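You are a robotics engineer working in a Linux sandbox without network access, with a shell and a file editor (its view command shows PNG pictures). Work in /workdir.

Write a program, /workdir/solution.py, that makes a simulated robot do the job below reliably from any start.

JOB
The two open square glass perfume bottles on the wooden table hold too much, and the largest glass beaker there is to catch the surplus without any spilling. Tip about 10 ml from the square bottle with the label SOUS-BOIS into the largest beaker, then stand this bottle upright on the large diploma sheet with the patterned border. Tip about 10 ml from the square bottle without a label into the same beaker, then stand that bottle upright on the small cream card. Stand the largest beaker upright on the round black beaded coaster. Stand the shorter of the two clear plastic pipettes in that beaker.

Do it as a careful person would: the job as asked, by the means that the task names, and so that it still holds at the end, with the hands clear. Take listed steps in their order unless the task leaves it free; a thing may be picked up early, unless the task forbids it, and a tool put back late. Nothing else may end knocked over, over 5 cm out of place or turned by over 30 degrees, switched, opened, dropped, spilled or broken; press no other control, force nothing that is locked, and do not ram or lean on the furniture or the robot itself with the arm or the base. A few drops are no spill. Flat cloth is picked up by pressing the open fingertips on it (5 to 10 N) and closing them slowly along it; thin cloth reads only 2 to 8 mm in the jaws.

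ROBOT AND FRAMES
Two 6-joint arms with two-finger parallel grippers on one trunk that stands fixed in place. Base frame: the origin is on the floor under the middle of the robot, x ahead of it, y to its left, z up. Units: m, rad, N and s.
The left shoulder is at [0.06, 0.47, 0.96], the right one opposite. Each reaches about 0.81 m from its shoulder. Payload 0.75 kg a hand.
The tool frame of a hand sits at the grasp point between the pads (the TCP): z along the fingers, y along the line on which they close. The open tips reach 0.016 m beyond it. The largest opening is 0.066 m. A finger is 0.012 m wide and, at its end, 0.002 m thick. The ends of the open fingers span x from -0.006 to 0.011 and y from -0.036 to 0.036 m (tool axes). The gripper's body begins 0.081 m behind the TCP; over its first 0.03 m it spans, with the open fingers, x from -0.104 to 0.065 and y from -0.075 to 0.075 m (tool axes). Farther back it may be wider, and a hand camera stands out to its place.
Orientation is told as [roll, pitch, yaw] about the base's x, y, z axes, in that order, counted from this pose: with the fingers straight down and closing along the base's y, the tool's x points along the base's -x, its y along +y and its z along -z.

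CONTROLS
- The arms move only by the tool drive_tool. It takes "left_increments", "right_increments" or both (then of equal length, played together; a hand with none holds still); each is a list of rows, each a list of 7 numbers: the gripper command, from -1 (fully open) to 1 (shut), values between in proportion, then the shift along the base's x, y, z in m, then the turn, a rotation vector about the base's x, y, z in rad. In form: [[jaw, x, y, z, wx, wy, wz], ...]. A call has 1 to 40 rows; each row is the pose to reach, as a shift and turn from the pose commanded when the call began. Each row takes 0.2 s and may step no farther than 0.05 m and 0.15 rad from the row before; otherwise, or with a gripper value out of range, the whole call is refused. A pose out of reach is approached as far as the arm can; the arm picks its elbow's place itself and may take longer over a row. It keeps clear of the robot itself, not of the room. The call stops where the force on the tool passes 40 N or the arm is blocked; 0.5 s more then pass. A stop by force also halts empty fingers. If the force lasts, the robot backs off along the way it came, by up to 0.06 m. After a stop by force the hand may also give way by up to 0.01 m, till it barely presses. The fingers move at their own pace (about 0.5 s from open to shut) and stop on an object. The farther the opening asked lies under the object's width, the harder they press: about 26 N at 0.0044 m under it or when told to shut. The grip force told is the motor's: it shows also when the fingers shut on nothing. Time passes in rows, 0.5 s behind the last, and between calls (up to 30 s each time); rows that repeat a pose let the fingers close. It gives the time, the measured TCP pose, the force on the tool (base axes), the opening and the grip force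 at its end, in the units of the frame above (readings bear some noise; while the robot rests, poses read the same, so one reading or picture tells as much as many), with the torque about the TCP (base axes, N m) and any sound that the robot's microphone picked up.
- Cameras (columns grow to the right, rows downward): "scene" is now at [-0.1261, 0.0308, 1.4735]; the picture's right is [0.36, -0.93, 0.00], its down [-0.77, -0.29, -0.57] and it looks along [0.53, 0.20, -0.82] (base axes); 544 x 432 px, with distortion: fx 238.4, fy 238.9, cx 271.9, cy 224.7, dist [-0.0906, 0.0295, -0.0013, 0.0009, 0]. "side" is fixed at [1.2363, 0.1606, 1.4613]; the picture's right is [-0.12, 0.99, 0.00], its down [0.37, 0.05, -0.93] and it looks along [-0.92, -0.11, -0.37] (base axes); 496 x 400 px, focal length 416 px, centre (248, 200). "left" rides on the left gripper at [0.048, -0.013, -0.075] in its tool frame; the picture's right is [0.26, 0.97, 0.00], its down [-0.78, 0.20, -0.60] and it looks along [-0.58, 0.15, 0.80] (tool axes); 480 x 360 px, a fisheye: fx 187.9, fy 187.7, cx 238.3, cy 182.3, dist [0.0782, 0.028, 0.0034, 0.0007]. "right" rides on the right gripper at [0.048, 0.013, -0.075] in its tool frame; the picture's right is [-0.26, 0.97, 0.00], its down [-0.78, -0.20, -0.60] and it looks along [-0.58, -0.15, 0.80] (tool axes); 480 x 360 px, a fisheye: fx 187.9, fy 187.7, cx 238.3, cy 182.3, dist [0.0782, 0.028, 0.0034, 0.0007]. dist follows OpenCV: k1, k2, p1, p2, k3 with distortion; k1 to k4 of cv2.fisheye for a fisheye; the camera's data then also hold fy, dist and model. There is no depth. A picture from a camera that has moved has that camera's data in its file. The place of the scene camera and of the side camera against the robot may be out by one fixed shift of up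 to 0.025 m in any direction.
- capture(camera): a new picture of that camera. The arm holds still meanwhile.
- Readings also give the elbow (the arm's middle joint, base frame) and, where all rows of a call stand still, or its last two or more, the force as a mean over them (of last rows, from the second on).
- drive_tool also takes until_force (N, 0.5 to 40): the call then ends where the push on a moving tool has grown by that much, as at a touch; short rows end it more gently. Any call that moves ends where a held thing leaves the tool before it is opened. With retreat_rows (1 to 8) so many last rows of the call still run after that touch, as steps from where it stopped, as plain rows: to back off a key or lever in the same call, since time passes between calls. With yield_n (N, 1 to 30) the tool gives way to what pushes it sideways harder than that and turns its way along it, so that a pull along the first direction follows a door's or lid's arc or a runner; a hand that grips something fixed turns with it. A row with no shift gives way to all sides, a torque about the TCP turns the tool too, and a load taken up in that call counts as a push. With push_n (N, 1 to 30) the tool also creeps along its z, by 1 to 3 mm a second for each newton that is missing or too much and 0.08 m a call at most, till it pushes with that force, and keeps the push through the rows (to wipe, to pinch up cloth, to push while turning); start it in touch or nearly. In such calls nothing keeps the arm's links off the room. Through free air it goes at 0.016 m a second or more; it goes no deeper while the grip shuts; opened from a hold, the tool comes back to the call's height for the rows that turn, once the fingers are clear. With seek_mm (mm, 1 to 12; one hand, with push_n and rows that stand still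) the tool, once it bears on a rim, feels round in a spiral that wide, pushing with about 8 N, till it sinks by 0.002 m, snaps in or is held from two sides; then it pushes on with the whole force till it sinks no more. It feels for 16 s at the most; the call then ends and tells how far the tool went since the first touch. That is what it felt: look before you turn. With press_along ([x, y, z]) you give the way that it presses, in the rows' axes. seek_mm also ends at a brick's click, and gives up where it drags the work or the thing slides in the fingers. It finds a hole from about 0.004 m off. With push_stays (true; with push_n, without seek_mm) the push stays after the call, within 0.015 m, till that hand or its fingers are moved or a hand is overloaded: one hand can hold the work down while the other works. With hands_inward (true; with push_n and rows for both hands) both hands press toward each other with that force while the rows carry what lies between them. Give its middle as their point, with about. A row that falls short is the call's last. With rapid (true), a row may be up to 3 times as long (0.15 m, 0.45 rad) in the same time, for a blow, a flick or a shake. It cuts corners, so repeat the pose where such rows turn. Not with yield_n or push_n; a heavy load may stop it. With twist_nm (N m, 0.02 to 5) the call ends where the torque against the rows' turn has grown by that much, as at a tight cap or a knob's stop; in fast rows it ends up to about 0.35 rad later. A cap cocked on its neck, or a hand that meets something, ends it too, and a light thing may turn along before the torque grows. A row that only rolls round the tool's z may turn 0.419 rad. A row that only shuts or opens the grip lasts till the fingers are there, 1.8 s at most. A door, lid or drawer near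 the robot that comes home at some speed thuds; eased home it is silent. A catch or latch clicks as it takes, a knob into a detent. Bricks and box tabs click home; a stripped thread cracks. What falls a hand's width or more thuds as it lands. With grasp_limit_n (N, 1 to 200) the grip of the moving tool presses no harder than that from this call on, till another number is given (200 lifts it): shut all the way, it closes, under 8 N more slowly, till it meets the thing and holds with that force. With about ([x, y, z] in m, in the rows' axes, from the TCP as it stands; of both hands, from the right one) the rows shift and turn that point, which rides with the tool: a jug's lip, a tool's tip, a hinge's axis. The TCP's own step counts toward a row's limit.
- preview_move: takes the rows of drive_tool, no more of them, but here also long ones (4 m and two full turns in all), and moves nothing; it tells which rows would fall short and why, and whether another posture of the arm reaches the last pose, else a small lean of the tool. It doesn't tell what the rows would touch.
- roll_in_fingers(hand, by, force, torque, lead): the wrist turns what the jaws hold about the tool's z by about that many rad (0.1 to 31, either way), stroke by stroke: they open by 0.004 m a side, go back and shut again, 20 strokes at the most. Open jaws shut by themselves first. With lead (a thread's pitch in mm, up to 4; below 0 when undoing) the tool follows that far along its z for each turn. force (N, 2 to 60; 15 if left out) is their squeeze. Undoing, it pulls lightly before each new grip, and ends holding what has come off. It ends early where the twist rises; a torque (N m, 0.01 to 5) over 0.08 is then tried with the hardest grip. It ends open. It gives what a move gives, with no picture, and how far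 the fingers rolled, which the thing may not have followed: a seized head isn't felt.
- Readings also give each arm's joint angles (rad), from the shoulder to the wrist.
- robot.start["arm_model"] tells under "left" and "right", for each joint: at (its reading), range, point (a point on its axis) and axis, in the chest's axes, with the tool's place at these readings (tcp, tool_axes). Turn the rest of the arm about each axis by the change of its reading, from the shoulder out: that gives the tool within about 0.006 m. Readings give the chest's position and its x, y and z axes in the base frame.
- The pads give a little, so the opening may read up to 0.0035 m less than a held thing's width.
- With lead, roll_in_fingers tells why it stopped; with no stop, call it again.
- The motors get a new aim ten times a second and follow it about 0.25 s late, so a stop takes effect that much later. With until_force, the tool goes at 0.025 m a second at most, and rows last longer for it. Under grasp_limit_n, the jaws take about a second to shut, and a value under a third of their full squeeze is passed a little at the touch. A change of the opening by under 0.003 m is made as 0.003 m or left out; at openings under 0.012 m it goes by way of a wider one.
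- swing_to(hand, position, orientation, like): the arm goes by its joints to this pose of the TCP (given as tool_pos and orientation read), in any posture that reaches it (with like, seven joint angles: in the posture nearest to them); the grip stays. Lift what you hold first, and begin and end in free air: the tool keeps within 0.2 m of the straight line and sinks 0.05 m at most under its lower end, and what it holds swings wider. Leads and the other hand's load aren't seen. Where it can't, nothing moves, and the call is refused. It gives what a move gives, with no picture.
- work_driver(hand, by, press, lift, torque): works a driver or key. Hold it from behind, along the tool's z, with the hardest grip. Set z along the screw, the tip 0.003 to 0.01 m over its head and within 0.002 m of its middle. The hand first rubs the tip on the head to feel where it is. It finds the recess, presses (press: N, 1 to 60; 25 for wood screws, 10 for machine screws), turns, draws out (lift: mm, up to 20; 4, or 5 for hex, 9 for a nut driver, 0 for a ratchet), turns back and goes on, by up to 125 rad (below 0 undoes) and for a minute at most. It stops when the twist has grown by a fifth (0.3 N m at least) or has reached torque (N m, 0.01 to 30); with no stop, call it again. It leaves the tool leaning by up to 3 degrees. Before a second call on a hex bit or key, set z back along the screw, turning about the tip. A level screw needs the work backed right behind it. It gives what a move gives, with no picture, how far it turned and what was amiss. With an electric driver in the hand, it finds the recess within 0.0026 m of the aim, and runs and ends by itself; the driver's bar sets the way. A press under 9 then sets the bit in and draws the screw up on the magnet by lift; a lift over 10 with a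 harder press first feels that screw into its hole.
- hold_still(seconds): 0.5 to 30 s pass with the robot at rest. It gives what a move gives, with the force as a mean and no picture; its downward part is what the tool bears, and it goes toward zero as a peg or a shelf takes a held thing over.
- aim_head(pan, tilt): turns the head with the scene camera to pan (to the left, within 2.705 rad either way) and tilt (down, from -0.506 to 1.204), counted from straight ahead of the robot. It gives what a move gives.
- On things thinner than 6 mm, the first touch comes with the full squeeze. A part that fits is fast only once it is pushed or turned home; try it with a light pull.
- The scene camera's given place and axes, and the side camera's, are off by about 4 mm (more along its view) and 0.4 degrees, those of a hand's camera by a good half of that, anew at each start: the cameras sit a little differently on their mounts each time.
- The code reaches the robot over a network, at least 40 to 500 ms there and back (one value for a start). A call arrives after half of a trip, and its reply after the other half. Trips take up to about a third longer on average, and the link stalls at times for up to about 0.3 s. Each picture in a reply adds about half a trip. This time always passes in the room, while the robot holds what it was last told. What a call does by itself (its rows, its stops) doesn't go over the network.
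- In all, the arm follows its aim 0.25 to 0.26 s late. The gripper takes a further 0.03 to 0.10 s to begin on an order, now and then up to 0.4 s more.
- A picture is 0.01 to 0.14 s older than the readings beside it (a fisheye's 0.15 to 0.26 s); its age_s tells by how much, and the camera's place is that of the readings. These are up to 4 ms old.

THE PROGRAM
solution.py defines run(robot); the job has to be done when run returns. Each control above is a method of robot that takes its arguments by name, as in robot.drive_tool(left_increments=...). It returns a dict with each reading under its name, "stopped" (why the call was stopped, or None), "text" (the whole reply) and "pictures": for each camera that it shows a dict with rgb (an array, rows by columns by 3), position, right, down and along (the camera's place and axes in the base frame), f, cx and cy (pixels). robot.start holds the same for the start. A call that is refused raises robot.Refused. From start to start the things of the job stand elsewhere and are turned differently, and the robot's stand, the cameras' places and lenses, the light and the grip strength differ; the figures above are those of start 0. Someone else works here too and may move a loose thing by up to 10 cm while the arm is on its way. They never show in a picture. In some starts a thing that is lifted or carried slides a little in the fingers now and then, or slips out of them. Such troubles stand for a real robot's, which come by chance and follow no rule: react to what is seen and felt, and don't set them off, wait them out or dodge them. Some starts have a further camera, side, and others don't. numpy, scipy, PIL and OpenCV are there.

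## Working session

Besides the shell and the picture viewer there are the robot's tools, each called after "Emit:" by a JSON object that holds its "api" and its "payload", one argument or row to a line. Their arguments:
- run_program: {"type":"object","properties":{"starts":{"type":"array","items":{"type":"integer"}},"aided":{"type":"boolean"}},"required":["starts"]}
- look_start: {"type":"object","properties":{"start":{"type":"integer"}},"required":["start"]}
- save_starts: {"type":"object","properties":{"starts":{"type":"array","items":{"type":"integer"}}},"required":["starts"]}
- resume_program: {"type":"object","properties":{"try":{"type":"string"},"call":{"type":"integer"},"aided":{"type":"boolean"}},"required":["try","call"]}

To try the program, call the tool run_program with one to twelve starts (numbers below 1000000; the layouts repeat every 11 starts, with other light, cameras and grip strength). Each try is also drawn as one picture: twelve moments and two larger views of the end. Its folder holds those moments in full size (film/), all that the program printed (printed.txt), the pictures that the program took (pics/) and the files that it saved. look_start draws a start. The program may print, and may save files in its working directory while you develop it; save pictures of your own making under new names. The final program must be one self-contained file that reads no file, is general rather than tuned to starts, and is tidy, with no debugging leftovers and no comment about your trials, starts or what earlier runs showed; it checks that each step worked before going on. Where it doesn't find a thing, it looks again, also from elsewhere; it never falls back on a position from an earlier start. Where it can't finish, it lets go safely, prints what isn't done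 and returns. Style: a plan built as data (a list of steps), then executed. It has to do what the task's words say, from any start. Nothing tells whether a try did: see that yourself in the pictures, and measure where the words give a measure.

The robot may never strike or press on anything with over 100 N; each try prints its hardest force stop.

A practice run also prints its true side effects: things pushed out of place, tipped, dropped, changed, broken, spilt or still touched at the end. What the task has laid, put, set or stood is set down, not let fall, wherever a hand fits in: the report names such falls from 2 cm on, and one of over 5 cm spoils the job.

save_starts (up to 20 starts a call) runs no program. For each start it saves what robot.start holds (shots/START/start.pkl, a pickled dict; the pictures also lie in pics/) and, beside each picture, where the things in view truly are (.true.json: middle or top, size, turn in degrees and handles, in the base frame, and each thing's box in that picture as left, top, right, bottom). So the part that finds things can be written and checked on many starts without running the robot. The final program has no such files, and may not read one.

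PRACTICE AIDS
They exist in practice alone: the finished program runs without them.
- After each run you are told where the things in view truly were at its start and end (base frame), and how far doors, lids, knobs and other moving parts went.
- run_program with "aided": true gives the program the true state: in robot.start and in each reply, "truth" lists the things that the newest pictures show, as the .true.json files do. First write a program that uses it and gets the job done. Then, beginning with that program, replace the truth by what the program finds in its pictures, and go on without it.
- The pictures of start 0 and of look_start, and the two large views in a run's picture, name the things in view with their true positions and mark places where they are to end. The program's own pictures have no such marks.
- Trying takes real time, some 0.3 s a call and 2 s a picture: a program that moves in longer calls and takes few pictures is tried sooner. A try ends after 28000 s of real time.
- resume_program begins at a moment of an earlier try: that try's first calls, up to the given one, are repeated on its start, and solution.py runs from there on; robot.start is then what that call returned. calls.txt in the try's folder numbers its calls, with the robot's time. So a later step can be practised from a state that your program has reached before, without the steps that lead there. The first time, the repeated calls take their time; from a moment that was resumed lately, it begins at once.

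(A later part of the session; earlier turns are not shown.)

View /workdir/runs/030_start30011/film.png

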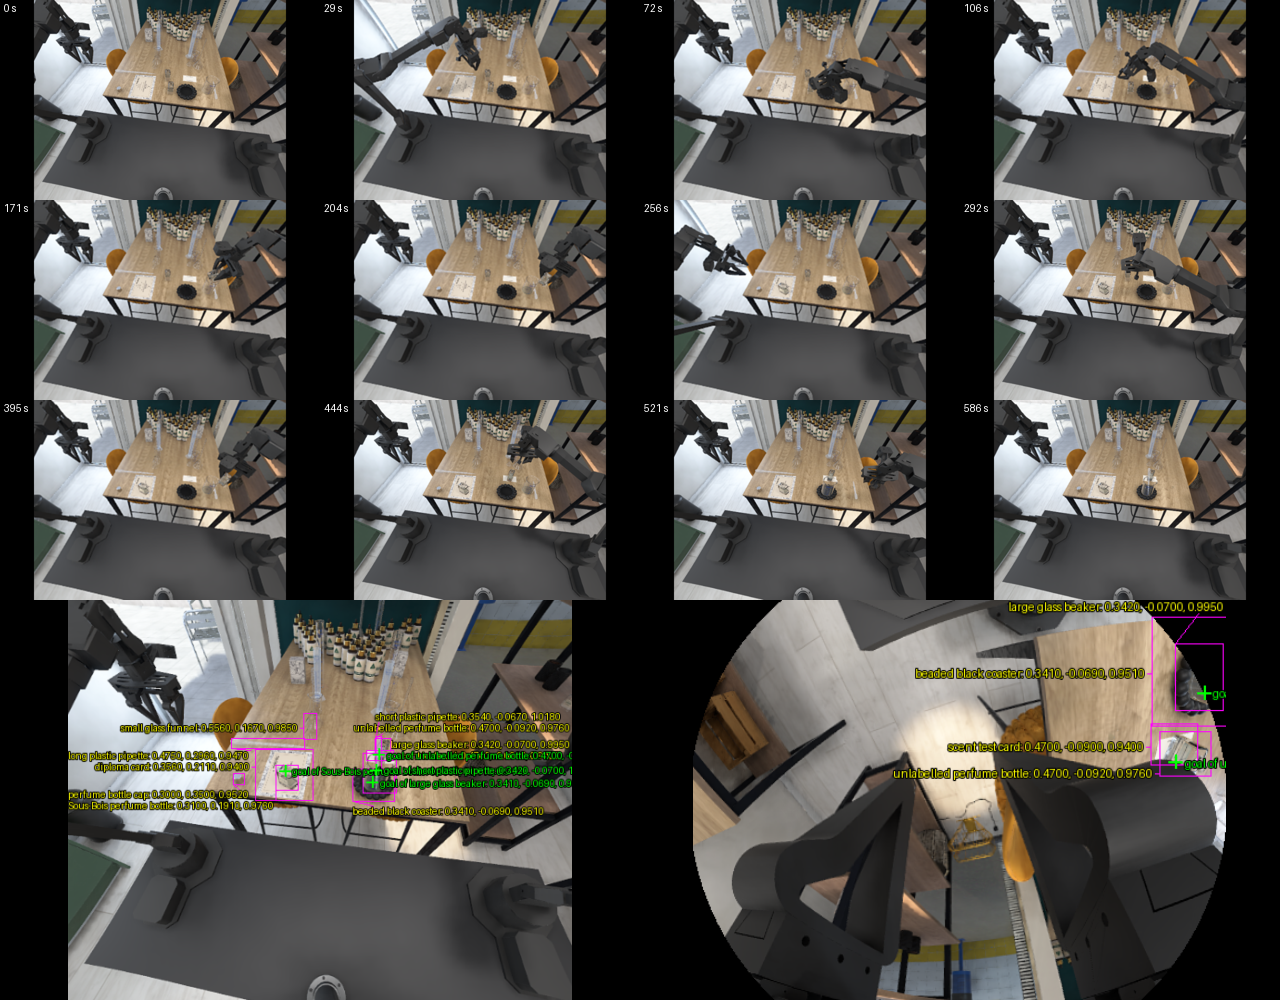

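View /workdir/runs/030_start30001/film.png

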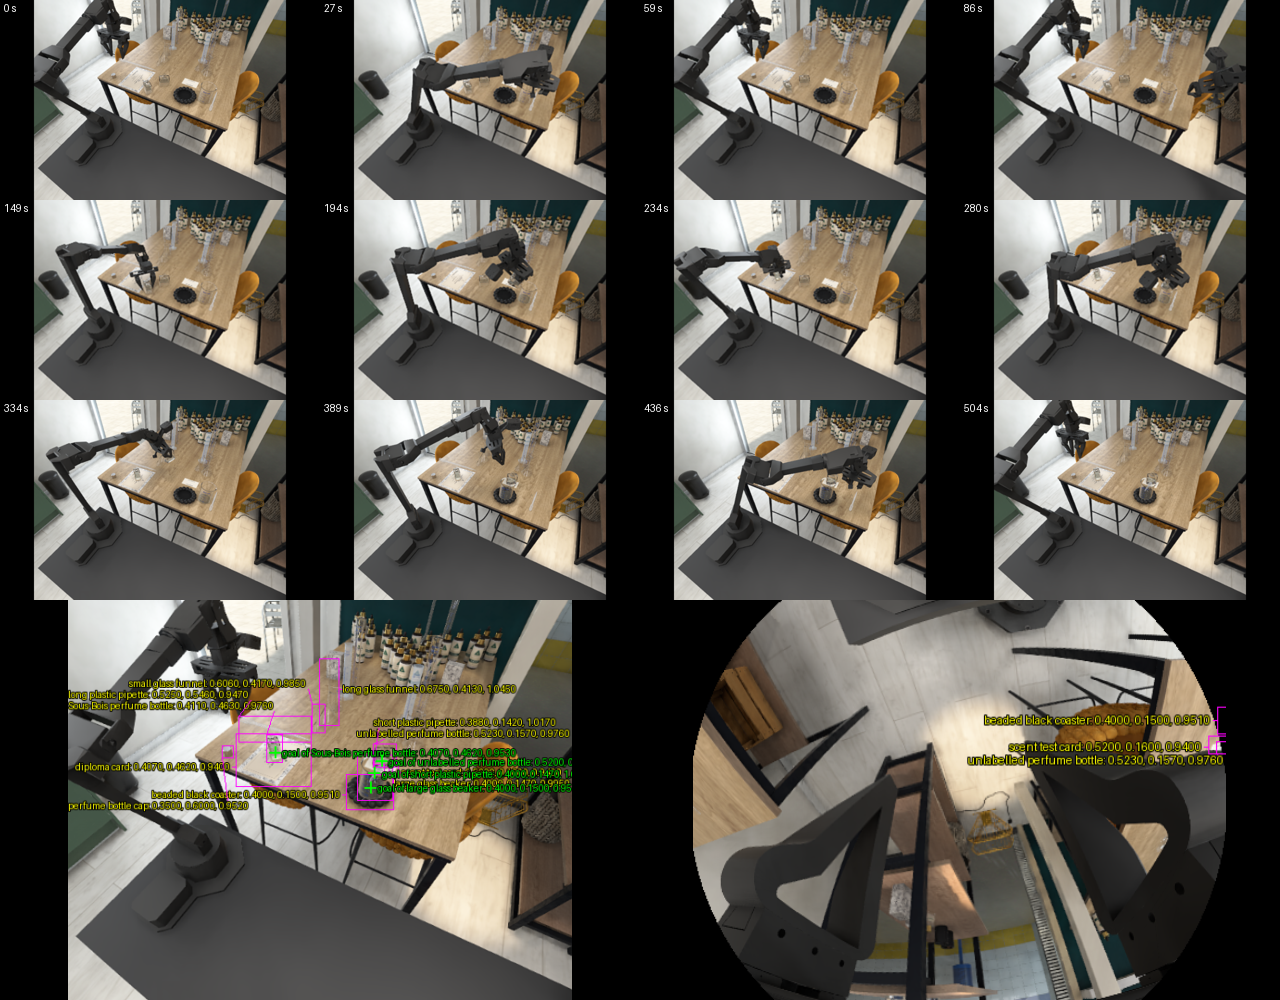

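View /workdir/runs/030_start30007/film.png

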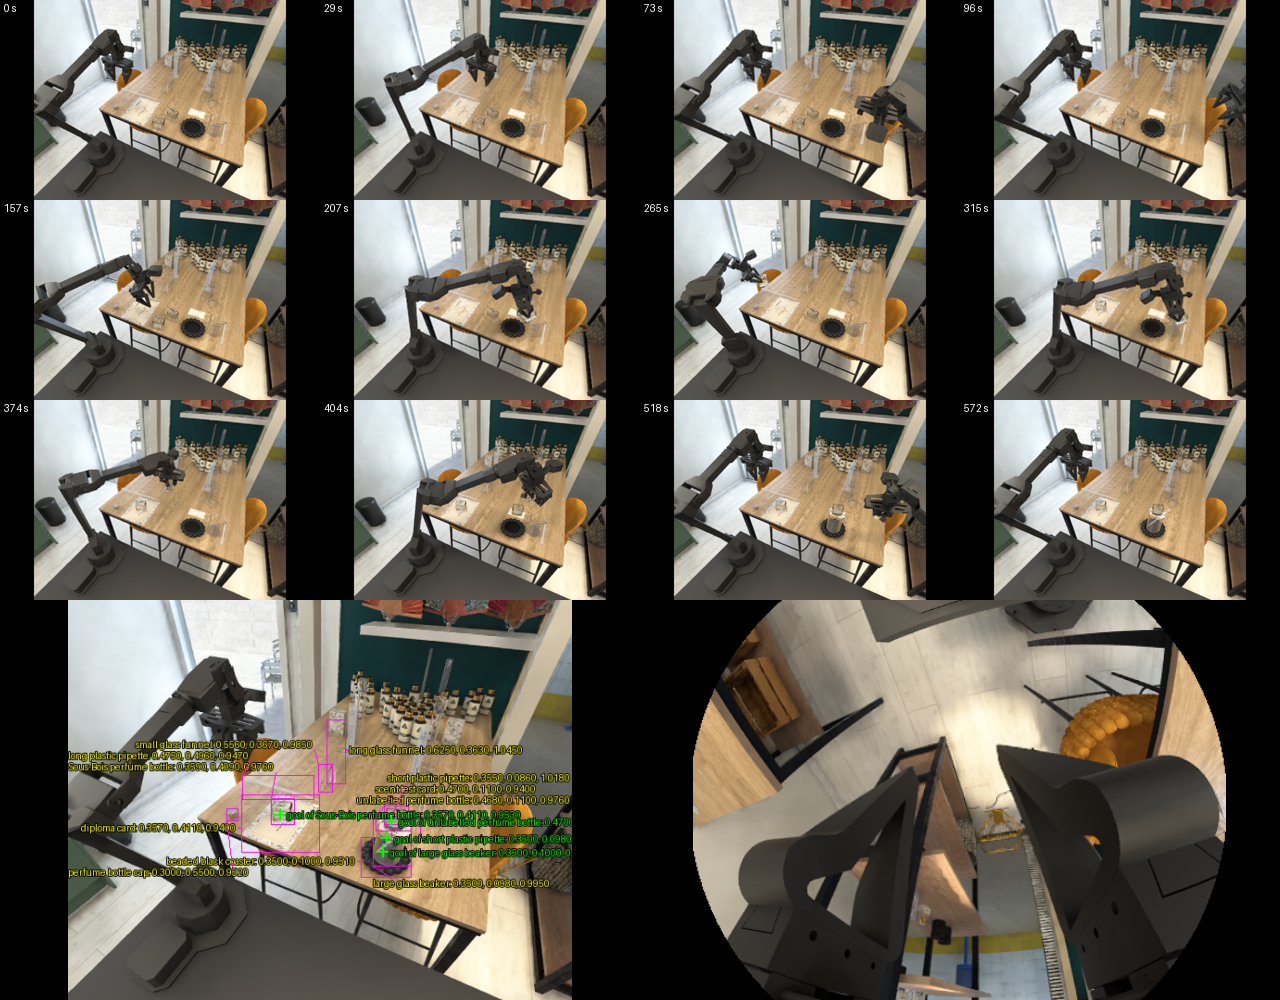

